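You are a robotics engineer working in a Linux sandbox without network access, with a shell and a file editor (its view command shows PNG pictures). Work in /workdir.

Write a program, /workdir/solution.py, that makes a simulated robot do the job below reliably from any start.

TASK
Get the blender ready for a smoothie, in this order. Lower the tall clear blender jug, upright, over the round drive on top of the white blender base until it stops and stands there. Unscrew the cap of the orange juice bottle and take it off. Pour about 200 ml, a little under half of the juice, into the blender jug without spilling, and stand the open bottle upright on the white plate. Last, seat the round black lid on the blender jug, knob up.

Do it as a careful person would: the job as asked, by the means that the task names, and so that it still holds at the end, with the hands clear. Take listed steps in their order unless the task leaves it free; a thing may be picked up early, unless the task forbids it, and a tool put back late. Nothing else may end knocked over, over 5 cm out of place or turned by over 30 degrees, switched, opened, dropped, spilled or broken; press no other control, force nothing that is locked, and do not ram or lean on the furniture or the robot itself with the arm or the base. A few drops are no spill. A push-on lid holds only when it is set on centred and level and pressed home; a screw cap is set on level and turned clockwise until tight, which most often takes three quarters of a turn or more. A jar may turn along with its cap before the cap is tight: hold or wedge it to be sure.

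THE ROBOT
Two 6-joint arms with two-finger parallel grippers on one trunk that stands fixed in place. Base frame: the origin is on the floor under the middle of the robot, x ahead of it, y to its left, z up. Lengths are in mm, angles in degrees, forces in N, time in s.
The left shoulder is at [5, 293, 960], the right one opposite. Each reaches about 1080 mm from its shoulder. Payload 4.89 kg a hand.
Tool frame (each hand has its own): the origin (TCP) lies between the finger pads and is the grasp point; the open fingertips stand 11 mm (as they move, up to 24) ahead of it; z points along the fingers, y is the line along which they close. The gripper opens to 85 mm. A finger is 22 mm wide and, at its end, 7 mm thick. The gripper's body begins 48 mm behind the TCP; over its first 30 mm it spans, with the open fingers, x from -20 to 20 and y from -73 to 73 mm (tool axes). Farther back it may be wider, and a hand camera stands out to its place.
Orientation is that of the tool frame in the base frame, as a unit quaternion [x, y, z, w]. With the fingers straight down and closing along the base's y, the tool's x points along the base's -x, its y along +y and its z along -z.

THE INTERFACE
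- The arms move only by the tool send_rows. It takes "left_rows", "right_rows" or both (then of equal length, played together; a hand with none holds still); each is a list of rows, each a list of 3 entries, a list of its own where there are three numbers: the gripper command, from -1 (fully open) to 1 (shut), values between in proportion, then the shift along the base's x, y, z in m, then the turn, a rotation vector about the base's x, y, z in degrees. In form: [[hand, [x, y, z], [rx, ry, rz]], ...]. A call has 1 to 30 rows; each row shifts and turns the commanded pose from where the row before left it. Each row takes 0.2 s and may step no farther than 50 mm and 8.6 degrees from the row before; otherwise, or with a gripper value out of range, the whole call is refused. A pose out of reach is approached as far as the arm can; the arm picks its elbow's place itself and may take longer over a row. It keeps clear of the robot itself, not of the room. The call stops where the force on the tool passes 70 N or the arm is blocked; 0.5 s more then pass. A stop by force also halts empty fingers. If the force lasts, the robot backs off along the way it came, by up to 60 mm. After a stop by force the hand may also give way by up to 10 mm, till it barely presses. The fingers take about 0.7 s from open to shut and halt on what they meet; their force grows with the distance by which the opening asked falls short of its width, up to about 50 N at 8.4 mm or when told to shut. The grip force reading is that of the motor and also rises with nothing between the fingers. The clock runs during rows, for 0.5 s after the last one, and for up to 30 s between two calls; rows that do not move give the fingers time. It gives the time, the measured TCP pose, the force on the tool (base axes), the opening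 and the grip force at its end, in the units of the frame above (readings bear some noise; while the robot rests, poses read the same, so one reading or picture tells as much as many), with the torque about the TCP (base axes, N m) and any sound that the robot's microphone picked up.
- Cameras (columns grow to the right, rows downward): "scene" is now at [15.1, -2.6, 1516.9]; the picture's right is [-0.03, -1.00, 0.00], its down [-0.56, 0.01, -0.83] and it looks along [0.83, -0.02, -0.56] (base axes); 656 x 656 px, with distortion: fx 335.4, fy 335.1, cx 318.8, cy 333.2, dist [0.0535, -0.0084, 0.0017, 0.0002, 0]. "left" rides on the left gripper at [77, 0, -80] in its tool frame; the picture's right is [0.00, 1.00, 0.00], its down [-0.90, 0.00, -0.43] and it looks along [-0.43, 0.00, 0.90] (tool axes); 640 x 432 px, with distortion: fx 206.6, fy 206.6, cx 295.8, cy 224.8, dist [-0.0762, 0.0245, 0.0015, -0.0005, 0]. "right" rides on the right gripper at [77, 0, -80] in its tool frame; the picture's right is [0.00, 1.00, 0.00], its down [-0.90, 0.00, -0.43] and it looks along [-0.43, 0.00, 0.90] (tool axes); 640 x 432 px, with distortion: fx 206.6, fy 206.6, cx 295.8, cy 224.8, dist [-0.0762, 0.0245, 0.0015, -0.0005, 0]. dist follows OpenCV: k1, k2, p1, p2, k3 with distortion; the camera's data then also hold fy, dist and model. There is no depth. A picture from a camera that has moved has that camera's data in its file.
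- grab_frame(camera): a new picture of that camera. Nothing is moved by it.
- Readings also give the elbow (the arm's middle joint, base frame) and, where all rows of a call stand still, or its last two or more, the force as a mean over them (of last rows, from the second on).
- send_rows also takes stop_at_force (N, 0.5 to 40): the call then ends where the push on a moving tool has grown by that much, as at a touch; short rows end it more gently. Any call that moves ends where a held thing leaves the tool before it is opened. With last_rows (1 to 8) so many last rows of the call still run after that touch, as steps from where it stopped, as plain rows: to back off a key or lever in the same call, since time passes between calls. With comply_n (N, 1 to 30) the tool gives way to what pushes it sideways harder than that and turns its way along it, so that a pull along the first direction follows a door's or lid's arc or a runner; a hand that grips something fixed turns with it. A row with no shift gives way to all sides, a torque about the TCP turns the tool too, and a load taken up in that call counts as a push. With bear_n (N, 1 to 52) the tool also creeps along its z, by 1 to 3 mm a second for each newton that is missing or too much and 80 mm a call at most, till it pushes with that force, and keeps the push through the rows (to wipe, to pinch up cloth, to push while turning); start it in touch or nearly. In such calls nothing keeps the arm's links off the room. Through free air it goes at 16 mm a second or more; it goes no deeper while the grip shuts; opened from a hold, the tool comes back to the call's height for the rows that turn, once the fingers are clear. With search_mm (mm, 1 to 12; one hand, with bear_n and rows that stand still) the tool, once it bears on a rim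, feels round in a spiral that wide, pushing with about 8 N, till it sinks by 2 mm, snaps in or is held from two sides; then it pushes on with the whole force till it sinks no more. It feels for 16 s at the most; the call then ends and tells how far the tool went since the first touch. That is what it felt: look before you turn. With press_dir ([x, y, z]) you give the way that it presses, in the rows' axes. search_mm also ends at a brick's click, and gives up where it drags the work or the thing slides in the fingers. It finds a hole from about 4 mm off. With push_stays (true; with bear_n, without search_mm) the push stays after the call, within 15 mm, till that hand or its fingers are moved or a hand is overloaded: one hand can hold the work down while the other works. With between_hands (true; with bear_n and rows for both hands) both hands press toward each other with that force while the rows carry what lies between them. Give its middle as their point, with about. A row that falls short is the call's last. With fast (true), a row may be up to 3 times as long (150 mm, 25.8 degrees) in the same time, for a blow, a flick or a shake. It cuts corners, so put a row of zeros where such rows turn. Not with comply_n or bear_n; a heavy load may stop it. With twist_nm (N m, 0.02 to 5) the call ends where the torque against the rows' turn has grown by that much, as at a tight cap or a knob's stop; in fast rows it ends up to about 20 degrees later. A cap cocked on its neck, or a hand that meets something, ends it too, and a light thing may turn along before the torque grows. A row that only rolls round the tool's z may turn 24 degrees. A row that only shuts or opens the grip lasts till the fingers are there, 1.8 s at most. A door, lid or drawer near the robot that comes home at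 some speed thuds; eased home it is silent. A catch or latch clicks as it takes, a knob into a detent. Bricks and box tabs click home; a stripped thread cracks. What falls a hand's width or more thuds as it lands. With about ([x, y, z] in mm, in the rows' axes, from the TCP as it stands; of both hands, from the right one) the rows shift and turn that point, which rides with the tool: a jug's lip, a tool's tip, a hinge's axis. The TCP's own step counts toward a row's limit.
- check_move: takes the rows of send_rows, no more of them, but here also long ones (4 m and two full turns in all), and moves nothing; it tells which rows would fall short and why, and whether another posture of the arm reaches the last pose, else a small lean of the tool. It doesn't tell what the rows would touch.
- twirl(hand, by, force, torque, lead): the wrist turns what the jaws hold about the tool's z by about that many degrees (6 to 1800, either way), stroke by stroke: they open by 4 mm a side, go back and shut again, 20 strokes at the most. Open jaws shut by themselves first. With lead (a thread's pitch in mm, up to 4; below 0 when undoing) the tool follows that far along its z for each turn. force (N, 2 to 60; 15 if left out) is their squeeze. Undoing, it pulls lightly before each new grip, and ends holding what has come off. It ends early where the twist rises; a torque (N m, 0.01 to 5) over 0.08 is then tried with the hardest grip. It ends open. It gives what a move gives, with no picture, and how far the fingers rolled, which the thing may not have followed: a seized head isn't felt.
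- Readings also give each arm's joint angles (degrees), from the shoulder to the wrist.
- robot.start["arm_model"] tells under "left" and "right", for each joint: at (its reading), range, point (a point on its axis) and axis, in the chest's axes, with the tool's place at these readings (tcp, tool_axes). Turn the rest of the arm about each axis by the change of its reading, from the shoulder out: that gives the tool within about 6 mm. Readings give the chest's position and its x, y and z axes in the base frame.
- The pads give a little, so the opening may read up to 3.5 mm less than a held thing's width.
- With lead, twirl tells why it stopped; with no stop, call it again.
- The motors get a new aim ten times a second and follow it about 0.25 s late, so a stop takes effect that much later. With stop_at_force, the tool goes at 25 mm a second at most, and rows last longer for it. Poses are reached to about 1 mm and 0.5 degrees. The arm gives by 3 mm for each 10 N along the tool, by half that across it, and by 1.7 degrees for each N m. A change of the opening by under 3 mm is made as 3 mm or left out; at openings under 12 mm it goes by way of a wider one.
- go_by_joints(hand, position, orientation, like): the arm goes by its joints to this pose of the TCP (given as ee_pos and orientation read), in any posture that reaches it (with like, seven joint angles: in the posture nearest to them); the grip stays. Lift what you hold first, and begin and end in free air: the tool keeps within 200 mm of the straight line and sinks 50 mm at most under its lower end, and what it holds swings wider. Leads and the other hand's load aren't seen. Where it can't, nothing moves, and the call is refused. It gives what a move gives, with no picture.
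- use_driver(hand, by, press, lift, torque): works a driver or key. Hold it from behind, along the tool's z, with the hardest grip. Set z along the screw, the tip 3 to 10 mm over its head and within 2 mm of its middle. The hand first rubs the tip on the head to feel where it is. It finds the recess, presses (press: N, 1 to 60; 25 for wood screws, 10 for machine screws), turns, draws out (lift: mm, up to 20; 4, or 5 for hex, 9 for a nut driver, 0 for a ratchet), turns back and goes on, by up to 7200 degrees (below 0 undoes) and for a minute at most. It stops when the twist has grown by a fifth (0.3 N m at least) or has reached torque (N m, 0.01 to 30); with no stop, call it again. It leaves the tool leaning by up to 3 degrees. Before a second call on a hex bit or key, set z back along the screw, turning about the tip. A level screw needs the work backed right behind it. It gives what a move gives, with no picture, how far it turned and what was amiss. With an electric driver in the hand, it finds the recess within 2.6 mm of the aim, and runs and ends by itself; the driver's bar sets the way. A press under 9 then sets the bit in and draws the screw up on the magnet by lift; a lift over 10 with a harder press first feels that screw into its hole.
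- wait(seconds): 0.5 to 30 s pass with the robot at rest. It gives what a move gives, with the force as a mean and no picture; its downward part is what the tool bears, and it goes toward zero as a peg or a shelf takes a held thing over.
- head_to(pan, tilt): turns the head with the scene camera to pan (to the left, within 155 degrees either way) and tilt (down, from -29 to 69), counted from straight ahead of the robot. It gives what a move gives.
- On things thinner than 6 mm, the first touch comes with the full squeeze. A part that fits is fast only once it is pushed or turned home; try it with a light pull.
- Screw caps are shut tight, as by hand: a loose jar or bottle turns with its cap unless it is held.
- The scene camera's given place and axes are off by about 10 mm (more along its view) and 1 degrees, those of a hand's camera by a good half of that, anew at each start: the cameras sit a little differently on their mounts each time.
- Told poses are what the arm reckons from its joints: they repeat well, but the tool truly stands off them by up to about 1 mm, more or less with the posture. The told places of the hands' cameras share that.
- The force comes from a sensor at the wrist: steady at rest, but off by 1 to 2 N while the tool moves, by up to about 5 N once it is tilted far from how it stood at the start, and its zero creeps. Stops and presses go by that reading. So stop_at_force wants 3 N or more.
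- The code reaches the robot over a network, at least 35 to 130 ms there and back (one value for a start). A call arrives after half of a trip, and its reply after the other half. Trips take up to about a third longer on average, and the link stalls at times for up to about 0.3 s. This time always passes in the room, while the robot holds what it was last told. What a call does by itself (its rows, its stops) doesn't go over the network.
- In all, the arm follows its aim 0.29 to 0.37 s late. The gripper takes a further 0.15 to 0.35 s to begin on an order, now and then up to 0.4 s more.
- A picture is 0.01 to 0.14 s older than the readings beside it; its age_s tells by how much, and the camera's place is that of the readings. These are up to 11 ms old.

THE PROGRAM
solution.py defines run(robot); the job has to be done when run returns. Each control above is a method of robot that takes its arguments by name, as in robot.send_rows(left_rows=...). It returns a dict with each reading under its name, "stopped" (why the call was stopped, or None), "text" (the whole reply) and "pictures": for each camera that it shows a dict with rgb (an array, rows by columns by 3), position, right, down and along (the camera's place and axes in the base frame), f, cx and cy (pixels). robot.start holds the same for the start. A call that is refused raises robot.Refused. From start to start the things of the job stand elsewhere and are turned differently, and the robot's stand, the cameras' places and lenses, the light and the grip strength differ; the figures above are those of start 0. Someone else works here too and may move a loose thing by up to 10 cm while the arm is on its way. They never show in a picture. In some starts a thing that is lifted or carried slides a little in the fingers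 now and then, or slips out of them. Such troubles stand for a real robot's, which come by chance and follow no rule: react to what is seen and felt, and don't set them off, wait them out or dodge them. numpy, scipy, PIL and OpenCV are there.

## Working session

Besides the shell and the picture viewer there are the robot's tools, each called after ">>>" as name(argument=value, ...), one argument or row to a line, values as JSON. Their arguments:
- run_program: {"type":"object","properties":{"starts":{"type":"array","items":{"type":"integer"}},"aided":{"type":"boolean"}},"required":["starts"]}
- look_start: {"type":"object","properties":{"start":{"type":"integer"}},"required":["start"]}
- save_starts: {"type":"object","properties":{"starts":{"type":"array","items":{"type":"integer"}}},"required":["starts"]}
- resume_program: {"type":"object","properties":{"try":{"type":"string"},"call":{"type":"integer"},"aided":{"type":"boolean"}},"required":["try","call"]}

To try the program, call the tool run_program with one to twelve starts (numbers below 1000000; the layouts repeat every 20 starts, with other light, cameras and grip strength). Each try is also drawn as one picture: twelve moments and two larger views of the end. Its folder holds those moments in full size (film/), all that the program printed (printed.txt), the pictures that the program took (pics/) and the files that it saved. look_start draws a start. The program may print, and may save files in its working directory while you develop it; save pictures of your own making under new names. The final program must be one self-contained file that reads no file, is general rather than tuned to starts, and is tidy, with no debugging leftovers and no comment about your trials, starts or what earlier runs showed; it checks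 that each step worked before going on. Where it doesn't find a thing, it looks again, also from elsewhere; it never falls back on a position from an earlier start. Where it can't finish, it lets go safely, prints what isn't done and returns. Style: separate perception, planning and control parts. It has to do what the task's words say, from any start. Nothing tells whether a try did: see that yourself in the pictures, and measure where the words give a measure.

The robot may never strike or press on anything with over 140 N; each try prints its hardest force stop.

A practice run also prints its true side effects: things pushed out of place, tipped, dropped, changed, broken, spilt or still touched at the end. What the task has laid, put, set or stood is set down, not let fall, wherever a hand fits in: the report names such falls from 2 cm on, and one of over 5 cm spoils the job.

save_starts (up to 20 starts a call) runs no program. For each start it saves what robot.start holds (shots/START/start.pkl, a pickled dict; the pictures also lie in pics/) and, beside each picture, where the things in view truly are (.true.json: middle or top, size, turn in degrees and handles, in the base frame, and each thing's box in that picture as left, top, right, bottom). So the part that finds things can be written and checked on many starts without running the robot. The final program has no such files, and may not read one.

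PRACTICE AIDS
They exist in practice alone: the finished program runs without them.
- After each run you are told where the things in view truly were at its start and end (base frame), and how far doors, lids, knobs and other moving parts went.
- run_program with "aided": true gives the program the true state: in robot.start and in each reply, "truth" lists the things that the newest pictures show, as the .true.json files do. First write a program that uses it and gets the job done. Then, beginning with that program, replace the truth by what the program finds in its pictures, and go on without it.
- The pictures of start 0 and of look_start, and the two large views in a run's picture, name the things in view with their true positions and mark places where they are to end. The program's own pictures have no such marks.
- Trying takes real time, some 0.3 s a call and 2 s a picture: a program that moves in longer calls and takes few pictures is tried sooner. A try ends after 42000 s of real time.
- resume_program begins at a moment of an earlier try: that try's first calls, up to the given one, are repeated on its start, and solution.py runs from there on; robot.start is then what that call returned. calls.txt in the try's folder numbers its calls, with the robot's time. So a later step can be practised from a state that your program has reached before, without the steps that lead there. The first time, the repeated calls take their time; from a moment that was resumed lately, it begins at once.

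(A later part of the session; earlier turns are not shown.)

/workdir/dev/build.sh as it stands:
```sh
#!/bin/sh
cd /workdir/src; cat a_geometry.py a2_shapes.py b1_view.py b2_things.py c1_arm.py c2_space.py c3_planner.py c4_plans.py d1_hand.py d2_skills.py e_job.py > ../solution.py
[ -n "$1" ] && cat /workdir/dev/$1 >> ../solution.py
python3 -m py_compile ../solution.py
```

>>> run_program(
  starts=[4,7,36,121,215,243,405,412,421,437,448,459],
  aided=true,
)

```text
start 4: the program ran to its end; ended at 186 s after 119 calls; force stops 0; side effects: none; picture: runs/029_start4/film.png
truly, at the start (base frame, mm): blender jug middle [580.0, 145.0, 1033.0], turned 90.0 degrees; blender middle [884.0, 95.0, 1005.0], turned -92.0 degrees; orange juice bottle middle [564.0, -41.0, 1029.0], turned -162.0 degrees; side plate middle [577.0, -352.0, 940.0], turned 5.0 degrees; blender lid middle [542.0, 421.0, 949.0], turned 94.0 degrees; lid middle [564.0, -41.0, 1123.0], turned -162.0 degrees
truly, at the end (base frame, mm): blender jug middle [885.0, 119.0, 1183.0], turned 86.0 degrees; blender middle [884.0, 95.0, 1005.0], turned -92.0 degrees; orange juice bottle middle [564.0, -41.0, 1029.0], turned -162.0 degrees; side plate middle [577.0, -352.0, 940.0], turned 5.0 degrees; blender lid middle [882.0, 94.0, 1292.0], turned 44.0 degrees; lid middle [564.0, -41.0, 1123.0], turned -162.0 degrees; sandwich press switch middle [669.0, 260.0, 958.0], turned to -7.0 degrees (shut -7.0, open 7.0); cereal beaker middle [560.0, 570.0, 985.0], turned 90.0 degrees; bread bin lid middle [785.0, -370.0, 1046.0], turned to -0.0 degrees (shut 0.0, open 78.0); sandwich press plate middle [783.0, 370.0, 1023.0], turned to -0.0 degrees (shut 0.0, open 100.0)
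truly, parts that move: sandwich press plate turns from 0 (shut) to 100 (open) degrees: -0 at the start, -0 to -0 on the way, -0 at the end; bread bin lid turns from 0 (shut) to 78 (open) degrees: -0 at the start, -0 to -0 on the way, -0 at the end; sandwich press switch turns from -7 (shut) to 7 (open) degrees: -7 at the start, -7 to -7 on the way, -7 at the end; blender speed dial turns from 0 (shut) to 120 (open) degrees: 0 at the start, 0 to 0 on the way, 0 at the end; blender drive turns from 0 (shut) to 180 (open) degrees: 0 at the start, 0 to 0 on the way, -0 at the end; air fryer timer dial turns from 0 (shut) to 270 (open) degrees: 0 at the start, 0 to 0 on the way, 0 at the end; air fryer basket slides from 0 (shut) to 195 (open) mm: 0 at the start, 0 to 0 on the way, 0 at the end; air fryer temperature dial turns from 0 (shut) to 270 (open) degrees: 0 at the start, 0 to 0 on the way, 0 at the end
The blender is ready.

start 7: the program ran to its end; ended at 201 s after 121 calls; force stops 0; side effects: none; picture: runs/029_start7/film.png
truly, at the start (base frame, mm): blender jug middle [494.0, 86.0, 1033.0], turned -80.0 degrees; blender middle [826.0, 50.0, 1005.0], turned -80.0 degrees; orange juice bottle middle [456.0, -249.0, 1029.0], turned 95.0 degrees; side plate middle [534.0, -479.0, 940.0], turned 15.0 degrees; blender lid middle [516.0, 347.0, 949.0], turned -74.0 degrees; lid middle [456.0, -249.0, 1123.0], turned 95.0 degrees
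truly, at the end (base frame, mm): blender jug middle [848.0, 34.0, 1183.0], turned -38.0 degrees; blender middle [826.0, 50.0, 1005.0], turned -80.0 degrees; orange juice bottle middle [456.0, -249.0, 1029.0], turned 95.0 degrees; side plate middle [534.0, -479.0, 940.0], turned 15.0 degrees; blender lid middle [827.0, 49.0, 1292.0], turned -109.0 degrees; lid middle [456.0, -249.0, 1123.0], turned 95.0 degrees; air fryer timer dial middle [568.0, 675.0, 1160.0], turned to 0.0 degrees (shut 0.0, open 270.0); cereal beaker middle [510.0, 520.0, 985.0], turned 90.0 degrees; sandwich press switch middle [619.0, 210.0, 958.0], turned to -7.0 degrees (shut -7.0, open 7.0); sandwich press plate middle [733.0, 320.0, 1023.0], turned to -0.0 degrees (shut 0.0, open 100.0)
truly, parts that move: air fryer timer dial turns from 0 (shut) to 270 (open) degrees: 0 at the start, 0 to 0 on the way, 0 at the end; sandwich press plate turns from 0 (shut) to 100 (open) degrees: -0 at the start, -0 to -0 on the way, -0 at the end; sandwich press switch turns from -7 (shut) to 7 (open) degrees: -7 at the start, -7 to -7 on the way, -7 at the end; bread bin lid turns from 0 (shut) to 78 (open) degrees: -0 at the start, -0 to -0 on the way, -0 at the end; blender speed dial turns from 0 (shut) to 120 (open) degrees: 0 at the start, 0 to 0 on the way, 0 at the end; blender drive turns from 0 (shut) to 180 (open) degrees: 0 at the start, 0 to 0 on the way, -0 at the end; air fryer basket slides from 0 (shut) to 195 (open) mm: 0 at the start, 0 to 0 on the way, 0 at the end
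The blender is ready.

start 36: the program ran to its end; ended at 193 s after 123 calls; force stops 0; side effects: none; picture: runs/029_start36/film.png
truly, at the start (base frame, mm): blender jug middle [509.0, 76.0, 1033.0], turned 4.0 degrees; blender middle [875.0, 96.0, 1005.0], turned 160.0 degrees; orange juice bottle middle [496.0, -147.0, 1029.0], turned -126.0 degrees; side plate middle [512.0, -327.0, 940.0], turned -99.0 degrees; blender lid middle [495.0, 328.0, 949.0], turned 106.0 degrees; lid middle [496.0, -147.0, 1123.0], turned -126.0 degrees
truly, at the end (base frame, mm): blender jug middle [905.0, 88.0, 1183.0], turned -17.0 degrees; blender middle [875.0, 96.0, 1005.0], turned 160.0 degrees; orange juice bottle middle [496.0, -147.0, 1029.0], turned -126.0 degrees; side plate middle [512.0, -327.0, 940.0], turned -99.0 degrees; blender lid middle [882.0, 96.0, 1292.0], turned 71.0 degrees; lid middle [496.0, -147.0, 1123.0], turned -126.0 degrees; sandwich press switch middle [619.0, 260.0, 958.0], turned to -7.0 degrees (shut -7.0, open 7.0); cereal beaker middle [510.0, 570.0, 985.0], turned 90.0 degrees; bread bin lid middle [735.0, -370.0, 1046.0], turned to -0.0 degrees (shut 0.0, open 78.0); sandwich press plate middle [733.0, 370.0, 1023.0], turned to -0.0 degrees (shut 0.0, open 100.0)
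truly, parts that move: sandwich press switch turns from -7 (shut) to 7 (open) degrees: -7 at the start, -7 to -7 on the way, -7 at the end; bread bin lid turns from 0 (shut) to 78 (open) degrees: -0 at the start, -0 to -0 on the way, -0 at the end; sandwich press plate turns from 0 (shut) to 100 (open) degrees: -0 at the start, -0 to -0 on the way, -0 at the end; blender drive turns from 0 (shut) to 180 (open) degrees: -0 at the start, -0 to -0 on the way, 0 at the end; blender speed dial turns from 0 (shut) to 120 (open) degrees: 0 at the start, 0 to 0 on the way, 0 at the end; air fryer timer dial turns from 0 (shut) to 270 (open) degrees: 0 at the start, 0 to 0 on the way, 0 at the end
The blender is ready.

start 121: the program ran to its end; ended at 193 s after 120 calls; force stops 0; side effects: none; picture: runs/029_start121/film.png
truly, at the start (base frame, mm): blender jug middle [578.0, 99.0, 1033.0], turned 84.0 degrees; blender middle [770.0, -20.0, 1005.0], turned -90.0 degrees; orange juice bottle middle [539.0, -70.0, 1029.0], turned -109.0 degrees; side plate middle [557.0, -381.0, 940.0], turned 80.0 degrees; blender lid middle [541.0, 410.0, 949.0], turned -114.0 degrees; lid middle [539.0, -70.0, 1123.0], turned -109.0 degrees
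truly, at the end (base frame, mm): blender jug middle [767.0, 3.0, 1183.0], turned 95.0 degrees; blender middle [770.0, -20.0, 1005.0], turned -90.0 degrees; orange juice bottle middle [539.0, -70.0, 1029.0], turned -109.0 degrees; side plate middle [557.0, -381.0, 940.0], turned 80.0 degrees; blender lid middle [770.0, -21.0, 1292.0], turned -178.0 degrees; lid middle [539.0, -70.0, 1123.0], turned -109.0 degrees; sandwich press switch middle [669.0, 260.0, 958.0], turned to -7.0 degrees (shut -7.0, open 7.0); cereal beaker middle [560.0, 570.0, 985.0], turned 90.0 degrees; bread bin lid middle [785.0, -370.0, 1046.0], turned to -0.0 degrees (shut 0.0, open 78.0); sandwich press plate middle [783.0, 370.0, 1023.0], turned to -0.0 degrees (shut 0.0, open 100.0)
truly, parts that move: sandwich press switch turns from -7 (shut) to 7 (open) degrees: -7 at the start, -7 to -7 on the way, -7 at the end; sandwich press plate turns from 0 (shut) to 100 (open) degrees: -0 at the start, -0 to -0 on the way, -0 at the end; blender drive turns from 0 (shut) to 180 (open) degrees: 0 at the start, 0 to 0 on the way, -0 at the end; bread bin lid turns from 0 (shut) to 78 (open) degrees: -0 at the start, -0 to -0 on the way, -0 at the end; blender speed dial turns from 0 (shut) to 120 (open) degrees: 0 at the start, 0 to 0 on the way, 0 at the end; air fryer timer dial turns from 0 (shut) to 270 (open) degrees: 0 at the start, 0 to 0 on the way, 0 at the end; air fryer basket slides from 0 (shut) to 195 (open) mm: 0 at the start, 0 to 0 on the way, 0 at the end; air fryer temperature dial turns from 0 (shut) to 270 (open) degrees: 0 at the start, 0 to 0 on the way, 0 at the end
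The blender is ready.

start 215: the program ran to its end; ended at 303 s after 185 calls; force stops 0; side effects: none; picture: runs/029_start215/film.png
truly, at the start (base frame, mm): blender jug middle [582.0, 181.0, 1033.0], turned 85.0 degrees; blender middle [770.0, -20.0, 1005.0], turned -90.0 degrees; orange juice bottle middle [572.0, -138.0, 1029.0], turned -19.0 degrees; side plate middle [589.0, -410.0, 940.0], turned 87.0 degrees; blender lid middle [538.0, 437.0, 949.0], turned -90.0 degrees; lid middle [572.0, -138.0, 1123.0], turned -19.0 degrees
truly, at the end (base frame, mm): blender jug middle [790.0, -3.0, 1183.0], turned 48.0 degrees; blender middle [770.0, -20.0, 1005.0], turned -90.0 degrees; orange juice bottle middle [572.0, -138.0, 1029.0], turned -19.0 degrees; side plate middle [589.0, -410.0, 940.0], turned 87.0 degrees; blender lid middle [772.0, -21.0, 1292.0], turned -173.0 degrees; lid middle [572.0, -138.0, 1123.0], turned -19.0 degrees; sandwich press switch middle [669.0, 260.0, 958.0], turned to -7.0 degrees (shut -7.0, open 7.0); cereal beaker middle [560.0, 570.0, 985.0], turned 90.0 degrees; bread bin lid middle [785.0, -370.0, 1046.0], turned to -0.0 degrees (shut 0.0, open 78.0); sandwich press plate middle [783.0, 370.0, 1023.0], turned to -0.0 degrees (shut 0.0, open 100.0)
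truly, parts that move: blender drive turns from 0 (shut) to 180 (open) degrees: 0 at the start, 0 to 0 on the way, -0 at the end; bread bin lid turns from 0 (shut) to 78 (open) degrees: -0 at the start, -0 to -0 on the way, -0 at the end; blender speed dial turns from 0 (shut) to 120 (open) degrees: 0 at the start, 0 to 0 on the way, 0 at the end; sandwich press switch turns from -7 (shut) to 7 (open) degrees: -7 at the start, -7 to -7 on the way, -7 at the end; sandwich press plate turns from 0 (shut) to 100 (open) degrees: -0 at the start, -0 to -0 on the way, -0 at the end; air fryer timer dial turns from 0 (shut) to 270 (open) degrees: 0 at the start, 0 to 0 on the way, 0 at the end; air fryer basket slides from 0 (shut) to 195 (open) mm: 0 at the start, 0 to 0 on the way, 0 at the end; air fryer temperature dial turns from 0 (shut) to 270 (open) degrees: 0 at the start, 0 to 0 on the way, 0 at the end
Trying again: the lid slipped out of the left hand.
Trying again: the lid is not where it was.
Trying again: the lid slipped out of the left hand.
The blender is ready.

start 243: the program ran to its end; ended at 250 s after 153 calls; force stops 0; side effects: none; picture: runs/029_start243/film.png
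truly, at the start (base frame, mm): blender jug middle [609.0, 146.0, 1033.0], turned -114.0 degrees; blender middle [820.0, -20.0, 1005.0], turned -90.0 degrees; orange juice bottle middle [612.0, -45.0, 1029.0], turned 109.0 degrees; side plate middle [615.0, -368.0, 940.0], turned -82.0 degrees; blender lid middle [597.0, 391.0, 949.0], turned 65.0 degrees; lid middle [612.0, -45.0, 1123.0], turned 109.0 degrees; bread bin lid middle [835.0, -370.0, 1046.0], turned to -0.0 degrees (shut 0.0, open 78.0); blender speed dial middle [727.0, -20.0, 1015.0], turned to 0.0 degrees (shut 0.0, open 120.0); blender drive middle [820.0, -20.0, 1076.0], turned to 0.0 degrees (shut 0.0, open 180.0)
truly, at the end (base frame, mm): blender jug middle [797.0, -12.0, 1183.0], turned 160.0 degrees; blender middle [820.0, -20.0, 1005.0], turned -90.0 degrees; orange juice bottle middle [612.0, -45.0, 1029.0], turned 109.0 degrees; side plate middle [615.0, -368.0, 940.0], turned -82.0 degrees; blender lid middle [821.0, -22.0, 1292.0], turned -65.0 degrees; lid middle [612.0, -45.0, 1123.0], turned 109.0 degrees; sandwich press switch middle [719.0, 260.0, 958.0], turned to -7.0 degrees (shut -7.0, open 7.0); cereal beaker middle [610.0, 570.0, 985.0], turned 90.0 degrees; bread bin lid middle [835.0, -370.0, 1046.0], turned to -0.0 degrees (shut 0.0, open 78.0); sandwich press plate middle [833.0, 370.0, 1023.0], turned to -0.0 degrees (shut 0.0, open 100.0)
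truly, parts that move: bread bin lid turns from 0 (shut) to 78 (open) degrees: -0 at the start, -0 to -0 on the way, -0 at the end; blender speed dial turns from 0 (shut) to 120 (open) degrees: 0 at the start, 0 to 0 on the way, 0 at the end; blender drive turns from 0 (shut) to 180 (open) degrees: 0 at the start, 0 to 0 on the way, -0 at the end; sandwich press switch turns from -7 (shut) to 7 (open) degrees: -7 at the start, -7 to -7 on the way, -7 at the end; sandwich press plate turns from 0 (shut) to 100 (open) degrees: -0 at the start, -0 to -0 on the way, -0 at the end; air fryer timer dial turns from 0 (shut) to 270 (open) degrees: 0 at the start, 0 to 0 on the way, 0 at the end; air fryer basket slides from 0 (shut) to 195 (open) mm: 0 at the start, 0 to 0 on the way, 0 at the end
Trying again: there is no clear way to seat the lid.
The blender is ready.

start 405: the program ran to its end; ended at 191 s after 119 calls; force stops 0; side effects: none; picture: runs/029_start405/film.png
truly, at the start (base frame, mm): blender jug middle [561.0, 215.0, 1033.0], turned 174.0 degrees; blender middle [734.0, -52.0, 1005.0], turned -93.0 degrees; orange juice bottle middle [524.0, -12.0, 1029.0], turned -167.0 degrees; side plate middle [563.0, -368.0, 940.0], turned -73.0 degrees; blender lid middle [567.0, 414.0, 949.0], turned 174.0 degrees; lid middle [524.0, -12.0, 1123.0], turned -167.0 degrees; blender speed dial middle [641.0, -47.0, 1015.0], turned to 0.0 degrees (shut 0.0, open 120.0); blender drive middle [734.0, -52.0, 1076.0], turned to 0.0 degrees (shut 0.0, open 180.0)
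truly, at the end (base frame, mm): blender jug middle [717.0, -37.0, 1183.0], turned 138.0 degrees; blender middle [734.0, -52.0, 1005.0], turned -93.0 degrees; orange juice bottle middle [524.0, -12.0, 1029.0], turned -167.0 degrees; side plate middle [563.0, -368.0, 940.0], turned -73.0 degrees; blender lid middle [736.0, -52.0, 1292.0], turned 138.0 degrees; lid middle [524.0, -12.0, 1123.0], turned -167.0 degrees; blender speed dial middle [641.0, -47.0, 1015.0], turned to 0.0 degrees (shut 0.0, open 120.0); sandwich press switch middle [669.0, 260.0, 958.0], turned to -7.0 degrees (shut -7.0, open 7.0); cereal beaker middle [560.0, 570.0, 985.0], turned 90.0 degrees; bread bin lid middle [785.0, -370.0, 1046.0], turned to -0.0 degrees (shut 0.0, open 78.0); sandwich press plate middle [783.0, 370.0, 1023.0], turned to -0.0 degrees (shut 0.0, open 100.0)
truly, parts that move: blender speed dial turns from 0 (shut) to 120 (open) degrees: 0 at the start, 0 to 0 on the way, 0 at the end; blender drive turns from 0 (shut) to 180 (open) degrees: 0 at the start, 0 to 0 on the way, 0 at the end; sandwich press plate turns from 0 (shut) to 100 (open) degrees: -0 at the start, -0 to -0 on the way, -0 at the end; bread bin lid turns from 0 (shut) to 78 (open) degrees: -0 at the start, -0 to -0 on the way, -0 at the end; sandwich press switch turns from -7 (shut) to 7 (open) degrees: -7 at the start, -7 to -7 on the way, -7 at the end; air fryer timer dial turns from 0 (shut) to 270 (open) degrees: 0 at the start, 0 to 0 on the way, 0 at the end; air fryer basket slides from 0 (shut) to 195 (open) mm: 0 at the start, 0 to 0 on the way, 0 at the end; air fryer temperature dial turns from 0 (shut) to 270 (open) degrees: 0 at the start, 0 to 0 on the way, 0 at the end
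The blender is ready.

start 412: the program ran to its end; ended at 219 s after 141 calls; force stops 0; side effects: none; picture: runs/029_start412/film.png
truly, at the start (base frame, mm): blender jug middle [580.0, 95.0, 1033.0], turned 90.0 degrees; blender middle [760.0, -20.0, 1005.0], turned -82.0 degrees; orange juice bottle middle [520.0, -237.0, 1029.0], turned 132.0 degrees; side plate middle [573.0, -478.0, 940.0], turned -101.0 degrees; blender lid middle [566.0, 365.0, 949.0], turned 114.0 degrees; lid middle [520.0, -237.0, 1123.0], turned 132.0 degrees
truly, at the end (base frame, mm): blender jug middle [769.0, 2.0, 1183.0], turned 69.0 degrees; blender middle [760.0, -20.0, 1005.0], turned -82.0 degrees; orange juice bottle middle [520.0, -237.0, 1029.0], turned 132.0 degrees; side plate middle [573.0, -478.0, 940.0], turned -101.0 degrees; blender lid middle [761.0, -22.0, 1292.0], turned 33.0 degrees; lid middle [520.0, -237.0, 1123.0], turned 132.0 degrees; air fryer timer dial middle [618.0, 675.0, 1160.0], turned to 0.0 degrees (shut 0.0, open 270.0); cereal beaker middle [560.0, 520.0, 985.0], turned 90.0 degrees; blender speed dial middle [668.0, -33.0, 1015.0], turned to 0.0 degrees (shut 0.0, open 120.0); sandwich press switch middle [669.0, 210.0, 958.0], turned to -7.0 degrees (shut -7.0, open 7.0); sandwich press plate middle [783.0, 320.0, 1023.0], turned to -0.0 degrees (shut 0.0, open 100.0)
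truly, parts that move: air fryer timer dial turns from 0 (shut) to 270 (open) degrees: 0 at the start, 0 to 0 on the way, 0 at the end; sandwich press plate turns from 0 (shut) to 100 (open) degrees: -0 at the start, -0 to -0 on the way, -0 at the end; blender drive turns from 0 (shut) to 180 (open) degrees: 0 at the start, 0 to 0 on the way, -0 at the end; blender speed dial turns from 0 (shut) to 120 (open) degrees: 0 at the start, 0 to 0 on the way, 0 at the end; bread bin lid turns from 0 (shut) to 78 (open) degrees: -0 at the start, -0 to -0 on the way, -0 at the end; sandwich press switch turns from -7 (shut) to 7 (open) degrees: -7 at the start, -7 to -7 on the way, -7 at the end; air fryer basket slides from 0 (shut) to 195 (open) mm: 0 at the start, 0 to 0 on the way, 0 at the end; air fryer temperature dial turns from 0 (shut) to 270 (open) degrees: 0 at the start, 0 to 0 on the way, 0 at the end
Trying again: the lid slipped out of the left hand.
The blender is ready.

start 421: the program ran to its end; ended at 191 s after 121 calls; force stops 0; side effects: none; picture: runs/029_start421/film.png
truly, at the start (base frame, mm): blender jug middle [578.0, 99.0, 1033.0], turned 84.0 degrees; blender middle [770.0, -20.0, 1005.0], turned -90.0 degrees; orange juice bottle middle [539.0, -70.0, 1029.0], turned -109.0 degrees; side plate middle [557.0, -381.0, 940.0], turned 80.0 degrees; blender lid middle [541.0, 410.0, 949.0], turned -113.0 degrees; lid middle [539.0, -70.0, 1123.0], turned -109.0 degrees
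truly, at the end (base frame, mm): blender jug middle [768.0, 3.0, 1183.0], turned 93.0 degrees; blender middle [770.0, -20.0, 1005.0], turned -90.0 degrees; orange juice bottle middle [539.0, -70.0, 1029.0], turned -109.0 degrees; side plate middle [557.0, -381.0, 940.0], turned 80.0 degrees; blender lid middle [768.0, -21.0, 1292.0], turned -179.0 degrees; lid middle [539.0, -70.0, 1123.0], turned -109.0 degrees; sandwich press switch middle [669.0, 260.0, 958.0], turned to -7.0 degrees (shut -7.0, open 7.0); cereal beaker middle [560.0, 570.0, 985.0], turned 90.0 degrees; bread bin lid middle [785.0, -370.0, 1046.0], turned to -0.0 degrees (shut 0.0, open 78.0); sandwich press plate middle [783.0, 370.0, 1023.0], turned to -0.0 degrees (shut 0.0, open 100.0)
truly, parts that move: sandwich press switch turns from -7 (shut) to 7 (open) degrees: -7 at the start, -7 to -7 on the way, -7 at the end; blender speed dial turns from 0 (shut) to 120 (open) degrees: 0 at the start, 0 to 0 on the way, 0 at the end; blender drive turns from 0 (shut) to 180 (open) degrees: 0 at the start, 0 to 0 on the way, -0 at the end; bread bin lid turns from 0 (shut) to 78 (open) degrees: -0 at the start, -0 to -0 on the way, -0 at the end; sandwich press plate turns from 0 (shut) to 100 (open) degrees: -0 at the start, -0 to -0 on the way, -0 at the end; air fryer timer dial turns from 0 (shut) to 270 (open) degrees: 0 at the start, 0 to 0 on the way, 0 at the end; air fryer basket slides from 0 (shut) to 195 (open) mm: 0 at the start, 0 to 0 on the way, 0 at the end; air fryer temperature dial turns from 0 (shut) to 270 (open) degrees: 0 at the start, 0 to 0 on the way, 0 at the end
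The blender is ready.

start 437: the program ran to its end; ended at 212 s after 140 calls; force stops 0; side effects: none; picture: runs/029_start437/film.png
truly, at the start (base frame, mm): blender jug middle [570.0, 81.0, 1033.0], turned 69.0 degrees; blender middle [825.0, 94.0, 1005.0], turned -86.0 degrees; orange juice bottle middle [505.0, -131.0, 1029.0], turned 169.0 degrees; side plate middle [567.0, -323.0, 940.0], turned 84.0 degrees; blender lid middle [535.0, 346.0, 949.0], turned -16.0 degrees; lid middle [505.0, -131.0, 1123.0], turned 169.0 degrees
truly, at the end (base frame, mm): blender jug middle [844.0, 113.0, 1183.0], turned 50.0 degrees; blender middle [825.0, 94.0, 1005.0], turned -86.0 degrees; orange juice bottle middle [505.0, -131.0, 1029.0], turned 169.0 degrees; side plate middle [567.0, -323.0, 940.0], turned 84.0 degrees; blender lid middle [829.0, 94.0, 1292.0], turned -89.0 degrees; lid middle [505.0, -131.0, 1123.0], turned 169.0 degrees; sandwich press switch middle [669.0, 260.0, 958.0], turned to -7.0 degrees (shut -7.0, open 7.0); cereal beaker middle [560.0, 570.0, 985.0], turned 90.0 degrees; bread bin lid middle [785.0, -370.0, 1046.0], turned to -0.0 degrees (shut 0.0, open 78.0); sandwich press plate middle [783.0, 370.0, 1023.0], turned to -0.0 degrees (shut 0.0, open 100.0)
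truly, parts that move: sandwich press switch turns from -7 (shut) to 7 (open) degrees: -7 at the start, -7 to -7 on the way, -7 at the end; bread bin lid turns from 0 (shut) to 78 (open) degrees: -0 at the start, -0 to -0 on the way, -0 at the end; blender speed dial turns from 0 (shut) to 120 (open) degrees: 0 at the start, 0 to 0 on the way, 0 at the end; blender drive turns from 0 (shut) to 180 (open) degrees: 0 at the start, 0 to 0 on the way, -0 at the end; sandwich press plate turns from 0 (shut) to 100 (open) degrees: -0 at the start, -0 to -0 on the way, -0 at the end; air fryer timer dial turns from 0 (shut) to 270 (open) degrees: 0 at the start, 0 to 0 on the way, 0 at the end
Trying again: the jug is not where it was.
The blender is ready.

start 448: the program ran to its end; ended at 192 s after 119 calls; force stops 0; side effects: none; picture: runs/029_start448/film.png
truly, at the start (base frame, mm): blender jug middle [530.0, 95.0, 1033.0], turned 90.0 degrees; blender middle [720.0, -70.0, 1005.0], turned -90.0 degrees; orange juice bottle middle [511.0, -107.0, 1029.0], turned 176.0 degrees; side plate middle [501.0, -475.0, 940.0], turned 98.0 degrees; blender lid middle [505.0, 364.0, 949.0], turned -136.0 degrees; lid middle [511.0, -107.0, 1123.0], turned 176.0 degrees; blender speed dial middle [627.0, -70.0, 1015.0], turned to 0.0 degrees (shut 0.0, open 120.0)
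truly, at the end (base frame, mm): blender jug middle [736.0, -52.0, 1183.0], turned 55.0 degrees; blender middle [720.0, -70.0, 1005.0], turned -90.0 degrees; orange juice bottle middle [511.0, -107.0, 1029.0], turned 176.0 degrees; side plate middle [501.0, -475.0, 940.0], turned 98.0 degrees; blender lid middle [721.0, -72.0, 1292.0], turned 159.0 degrees; lid middle [511.0, -107.0, 1123.0], turned 176.0 degrees; air fryer timer dial middle [568.0, 675.0, 1160.0], turned to 0.0 degrees (shut 0.0, open 270.0); cereal beaker middle [510.0, 520.0, 985.0], turned 90.0 degrees; blender speed dial middle [627.0, -70.0, 1015.0], turned to 0.0 degrees (shut 0.0, open 120.0); sandwich press switch middle [619.0, 210.0, 958.0], turned to -7.0 degrees (shut -7.0, open 7.0); sandwich press plate middle [733.0, 320.0, 1023.0], turned to -0.0 degrees (shut 0.0, open 100.0)
truly, parts that move: blender speed dial turns from 0 (shut) to 120 (open) degrees: 0 at the start, 0 to 0 on the way, 0 at the end; air fryer timer dial turns from 0 (shut) to 270 (open) degrees: 0 at the start, 0 to 0 on the way, 0 at the end; blender drive turns from 0 (shut) to 180 (open) degrees: 0 at the start, 0 to 0 on the way, 0 at the end; bread bin lid turns from 0 (shut) to 78 (open) degrees: -0 at the start, -0 to -0 on the way, -0 at the end; sandwich press switch turns from -7 (shut) to 7 (open) degrees: -7 at the start, -7 to -7 on the way, -7 at the end; sandwich press plate turns from 0 (shut) to 100 (open) degrees: -0 at the start, -0 to -0 on the way, -0 at the end; air fryer basket slides from 0 (shut) to 195 (open) mm: 0 at the start, 0 to 0 on the way, 0 at the end; air fryer temperature dial turns from 0 (shut) to 270 (open) degrees: 0 at the start, 0 to 0 on the way, 0 at the end
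The blender is ready.

start 459: the simulator could not run this start; take another
```

```bash
cd /workdir; dev/build.sh
```

```text
(no output)
```

```bash
cd /workdir && ls && ls dev src && wc -l src/* solution.py && ls tries 2>/dev/null | tail -30
```

```text
__pycache__
dev
pics
runs
shots
solution.py
src
start0
view
dev:
ba.pkl
ba.py
build.sh
cam.py
closelid.pkl
e1.py
e10.py
e11.py
e12.py
e13.py
e2.py
e3.py
e4.py
e5.py
e6.py
e7.py
e8.py
e9.py
ed.py
kin.py
layouts.pkl
lib.py
lidfit.pkl
lidset.py
list.py
lm.pkl
lm.py
lm0.pkl
logger.py
mock.py
mont.py
mounts.pkl
nom.pkl
ov.py
p1.py
p2.py
p3.py
p4.py
pics.py
pp.py
rlog.py
room.py
rooms.pkl
short.py
sil.pkl
sil.py
sil2.pkl
sil2.py
src_016
src_017
src_021
src_022
src_023
src_old
survey.py
t_app.py
t_app2.py
t_arm.py
t_b3.py
t_b4.py
t_b5.py
t_b6.py
t_b7.py
t_body.py
t_body2.py
t_body3.py
t_bot.py
t_bot2.py
t_find.py
t_g1.py
t_g2.py
t_g3.py
t_h.py
t_h2.py
t_h3.py
t_h4.py
t_held.py
t_held2.py
t_held3.py
t_held4.py
t_juice.py
t_l10.py
t_l11.py
t_l12.py
t_l13.py
t_l14.py
t_level.py
t_level2.py
t_lid.py
t_lid2.py
t_lid3.py
t_lid4.py
t_lid5.py
t_lid6.py
t_lid7.py
t_lid8.py
t_lid9.py
t_lr.py
t_m2.py
t_mount.py
t_noise.py
t_ov.py
t_plan.py
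t_plate.py
t_r13.py
t_room2.py
t_room3.py
t_routes.py
t_routes2.py
t_scale.py
t_self.py
t_shape.py
t_survey.py
t_u1.py
t_u2.py
t_u3.py
ulib.py
xlib.py

src:
a2_shapes.py
a_geometry.py
b1_view.py
b2_things.py
c1_arm.py
c2_space.py
c3_planner.py
c4_plans.py
d1_hand.py
d2_skills.py
e_job.py
    48 src/a2_shapes.py
   120 src/a_geometry.py
   144 src/b1_view.py
   229 src/b2_things.py
    56 src/c1_arm.py
   100 src/c2_space.py
   129 src/c3_planner.py
   210 src/c4_plans.py
   137 src/d1_hand.py
   189 src/d2_skills.py
   267 src/e_job.py
  1629 solution.py
  3258 total
```

```bash
cd /workdir && cat src/e_job.py
```

```text
# ======================================================================================
# The job
# ======================================================================================

class Job(Skills):
    """The steps of the job. Each can be begun again after trouble, from whatever the hands then hold."""

    TRIES = 6
    PORTION, AFTERFLOW, SHORTFALL, ML_PER_DEGREE = 200.0, 22.0, 14.0, 22.0
    SAFE_TILT, LAST_TILT = 64.0, 96.0

    def __init__(self, robot):
        super().__init__(robot)
        self.unscrewed = False
        self.poured, self.dry_tilt = 0.0, self.SAFE_TILT

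    def steps(self):
        return [("find the things", self.survey),
                ("stand the jug on the blender base", self.seat_jug),
                ("take the cap off the bottle", self.open_bottle),
                ("pour 200 ml of juice into the jug", self.pour),
                ("stand the bottle on the plate", self.stand_bottle),
                ("seat the lid on the jug", self.seat_lid)]

    def attempt(self, step):
        for failures in range(self.TRIES):
            self.planner.scatter = 3.0 * max(failures - 1, 0)
            try:
                self.recover()
                return step()
            except Trouble as trouble:
                if failures == self.TRIES - 1:
                    raise
                print(f"Trying again: {trouble}.")

    def survey(self):
        if not self.world.room:
            self.see_room()
        self.rest(self.left)
        self.calibrate(self.right)
        self.measure_room()
        self.find("plate")
        self.find("bottle")
        self.rest(self.right)
        self.calibrate(self.left)
        self.find("lid")
        self.find("base")
        self.rest(self.left)

    def seat_jug(self):
        left, world = self.left, self.world
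        self.keep_track("base")
        if not left.grasp:
            self.take_jug()
        seated = self.planner.jug_seat(left.grasp)
        self.go(left, self.planner.beside(left.grasp, seated))
        self.confirm(left, "base")
        self.set_down(left, upright(world.seat("jug"), seated.yaw), (HOVER, HOVER / 2))
        self.let_go(left)
        views = list(itertools.islice(self.views_of("jug", world.seat("jug"), FRONT), 1)) or [left.look()]
        foot, fit = locate(jug_match, views, world.seat("jug"), 25)
        if fit < SOUGHT["jug"].clear or apart(foot, world.seat("jug")) > 6:
            raise Trouble("the jug does not stand centred on the drive")
        world.things["jug"] = Pose(foot, world.things["jug"].R)

    def take_jug(self):
        left = self.left
        self.find("jug")
        self.world.surveyed = True
        grasp = self.planner.jug_grasp()
        self.go(left, grasp.outside(self.world.things["jug"], 1.2))
        jug = self.confirm(left, "jug")
        left.grip(grasp.opening)
        left.move(grasp.outside(jug, 0.8), speed=10)
        self.reach_in(left, grasp, jug)
        self.close_on(left, grasp, self.confirm(left, "jug", hub_match))
        self.lift(left)
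        self.mind_hold(left)

    def take_bottle(self):
        right = self.right
        self.rest(self.left)
        self.find("bottle")
        frame = self.world.things["bottle"] = self.planner.bottle_approach()
        self.go(right, BOTTLE_GRASP.outside(frame, 1.15))
        for share in (0.6, 0.0):
            self.reach_in(right, BOTTLE_GRASP, self.confirm(right, "bottle"), share)
        self.close_on(right, BOTTLE_GRASP, self.confirm(right, "bottle"))

    def open_bottle(self):
        if not self.left.grasp:
            if not self.right.grasp:
                self.take_bottle()
            self.unscrew_cap()
        if self.left.grasp:
            self.put_away(self.left)

    def unscrew_cap(self):
        """The right hand holds the bottle where it stands, and the left takes the cap off if it is still on it."""
        left, right = self.left, self.right
        bottle = right.carried
        stand, cap = self.planner.unscrewing(right.grasp, bottle)
        if stand is not bottle:
            self.lift(right)
            self.bring(right, stand)
            self.set_down(right, stand)
        self.go(left, CAP_GRASP.outside(cap))
        foot, fit = locate(cap_match, [left.look()], cap.p, 15)
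        if fit < 0.3:
            if self.unscrewed:
                return
            raise Trouble("the cap is not to be seen on the bottle")
        cap = Pose(foot, cap.R)
        left.grip(CAP_GRASP.opening)
        left.move(CAP_GRASP.outside(cap, 0.5), speed=10)
        self.reach_in(left, CAP_GRASP, cap)
        left.twirl(-480, force=30, lead=-3)
        self.unscrewed = True
        self.close_on(left, CAP_GRASP, left.pose @ CAP_GRASP.hold.inverse)
        if left.glide([left.pose.moved(25 * UP)], 2, 1, stop_at_force=6):
            left.grasp = None
            raise Trouble("the cap is still on its thread")
        self.lift(left)

    def pour(self):
        left, right = self.left, self.right
        self.keep_track("jug")
        if not right.grasp:
            self.take_bottle()
        yaw, rise, watch = self.planner.pouring(right.grasp)
        self.go(left, watch)
        if right.carried.p[2] < COUNTER_Z + 20:
            self.lift(right)
        jug = self.world.things["jug"].p

        def tilt_to(end, speed):
            start = right.carried.lean
            tilts = np.linspace(start, end, int(abs(end - start) // 5) + 2)[1:]
            right.move(*(pour_frame(jug, yaw, rise, tilt) @ right.grasp.hold for tilt in tilts),
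                       speed=5 * speed, twist=speed)

        self.bring(right, pour_frame(jug, yaw, rise, 0), 0)
        self.mind_hold(right)
        self.sight(left.look(), "jug", collar_match)
        tilt_to(self.SAFE_TILT, 3)
        weight = right.weigh(2) + self.poured * JUICE_WEIGHT
        tilt = self.dry_tilt
        try:
            while self.poured < self.PORTION - self.SHORTFALL and tilt < self.LAST_TILT:
                tilt += np.clip(0.6 * (self.PORTION - self.poured) / self.ML_PER_DEGREE, 0.5, 3.0)
                tilt_to(tilt, 1.2)
                self.dry_tilt = max(tilt - 4, self.SAFE_TILT)
                self.gauge(jug, weight)
                if self.poured > self.PORTION - self.AFTERFLOW:
                    # Running juice blurs the level: stop the flow and read it again at rest.
                    tilt_to(self.SAFE_TILT, 3)
                    self.gauge(jug, weight)
        finally:
            if right.feels(right.grasp):
                tilt_to(0, 3)
        if self.poured < self.PORTION - self.SHORTFALL:
            raise Trouble(f"the jug holds only {self.poured:.0f} ml")
        print(f"The jug holds about {self.poured:.0f} ml of juice.")

    def gauge(self, jug, weight):
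        """Note how much has been poured: by the level in the jug or, while none shows, by the bottle's weight."""
        weighed = (weight - self.right.weigh(1, 2.0)) / JUICE_WEIGHT
        seen = juice_volume(self.left.look(), jug)
        self.poured = max(weighed, 0.0) if seen is None else seen

    def stand_bottle(self):
        right, world = self.right, self.world
        self.keep_track("plate")
        if not right.grasp:
            self.take_bottle()
            self.lift(right)
        stand = self.planner.plate_stand(right.grasp)
        self.bring(right, stand, 2 * HOVER)
        self.confirm(right, "plate", far_rim_match)
        self.set_down(right, upright(world.seat("bottle"), stand.yaw), (1.5 * HOVER,))
        self.let_go(right)
        if apart(self.confirm(right, "bottle").p, world.seat("bottle")) > 25:
            raise Trouble("the bottle does not stand in the middle of the plate")
        self.rest(right)

    def seat_lid(self):
        left = self.left
        if left.grasp:
            self.put_away(left)
        self.keep_track("jug")
        self.take_lid()
        self.bring(left, self.planner.lid_seat(left.grasp))
        self.mind_hold(left)
        seated = self.planner.lid_seat(left.grasp)
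        self.bring(left, seated)
        self.set_down(left, seated)
        if left.carried.p[2] < seated.p[2] + 6:
            left.press(20)
            self.mind_hold(left)
        if not self.sits(left.carried, seated):
            self.lift(left)
            self.world.lost.add("jug")
            raise Trouble("the lid came down on the jug's rim")
        self.let_go(left)
        if not self.sits(self.confirm_raised_lid(), seated):
            raise Trouble("the lid does not sit level in the jug")
        self.rest(left)

    @staticmethod
    def sits(lid, seated):
        return lid.lean < 4.5 and lid.p[2] < seated.p[2] + 3.5 and apart(lid.p, seated.p) < 10

    def confirm_raised_lid(self):
        """The frame of the lid on the jug, where it may lie askew; if it is not there, it has to be on the counter."""
        lid, held = self.world.things["lid"], HELD["lid"]
        frame, fit = locate_tipped(held.match, self.left.look(), lid, LID_EDGE * UP, (16, 16), (24, 24, 8), 4.0)
        if fit < held.clear:
            self.world.things["lid"] = upright(at_height(lid.p, COUNTER_Z))
            raise Trouble("the lid is not to be seen on the jug")
        self.world.things["lid"] = frame
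        return frame

    def take_lid(self):
        left = self.left
        raised = self.world.things["lid"].p[2] > COUNTER_Z + BASE_HEIGHT

        def confirm():
            return self.confirm_raised_lid() if raised else self.confirm(left, "lid", close_lid_match)

        if not raised:
            self.find("lid")
        grasp, self.world.things["lid"] = self.planner.lid_approach()
        self.go(left, grasp.outside(self.world.things["lid"], 1.5))
        lid = confirm()
        left.grip(grasp.opening)
        left.move(grasp.outside(lid, 0.5), speed=10)
        self.reach_in(left, grasp, confirm())
        self.close_on(left, grasp, confirm())
        self.lift(left)

    def give_up(self):
        """Put down what the hands hold and draw them back, as far as that can be done safely."""
        for hand in self.hands.values():
            try:
                self.recover()
                if hand.grasp:
                    self.lift(hand)
                    self.put_away(hand)
                if self.world.room:
                    self.rest(hand)
            except Trouble as trouble:
                print(f"The {hand.name} hand stays where it is: {trouble}.")


def run(robot):
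    job = Job(robot)
    steps = job.steps()
    for number, (_, step) in enumerate(steps):
        try:
            job.attempt(step)
        except Trouble as trouble:
            print(f"Giving up: {trouble}. Not done: {'; '.join(what for what, _ in steps[number:])}.")
            job.give_up()
            return
    print("The blender is ready.")
```

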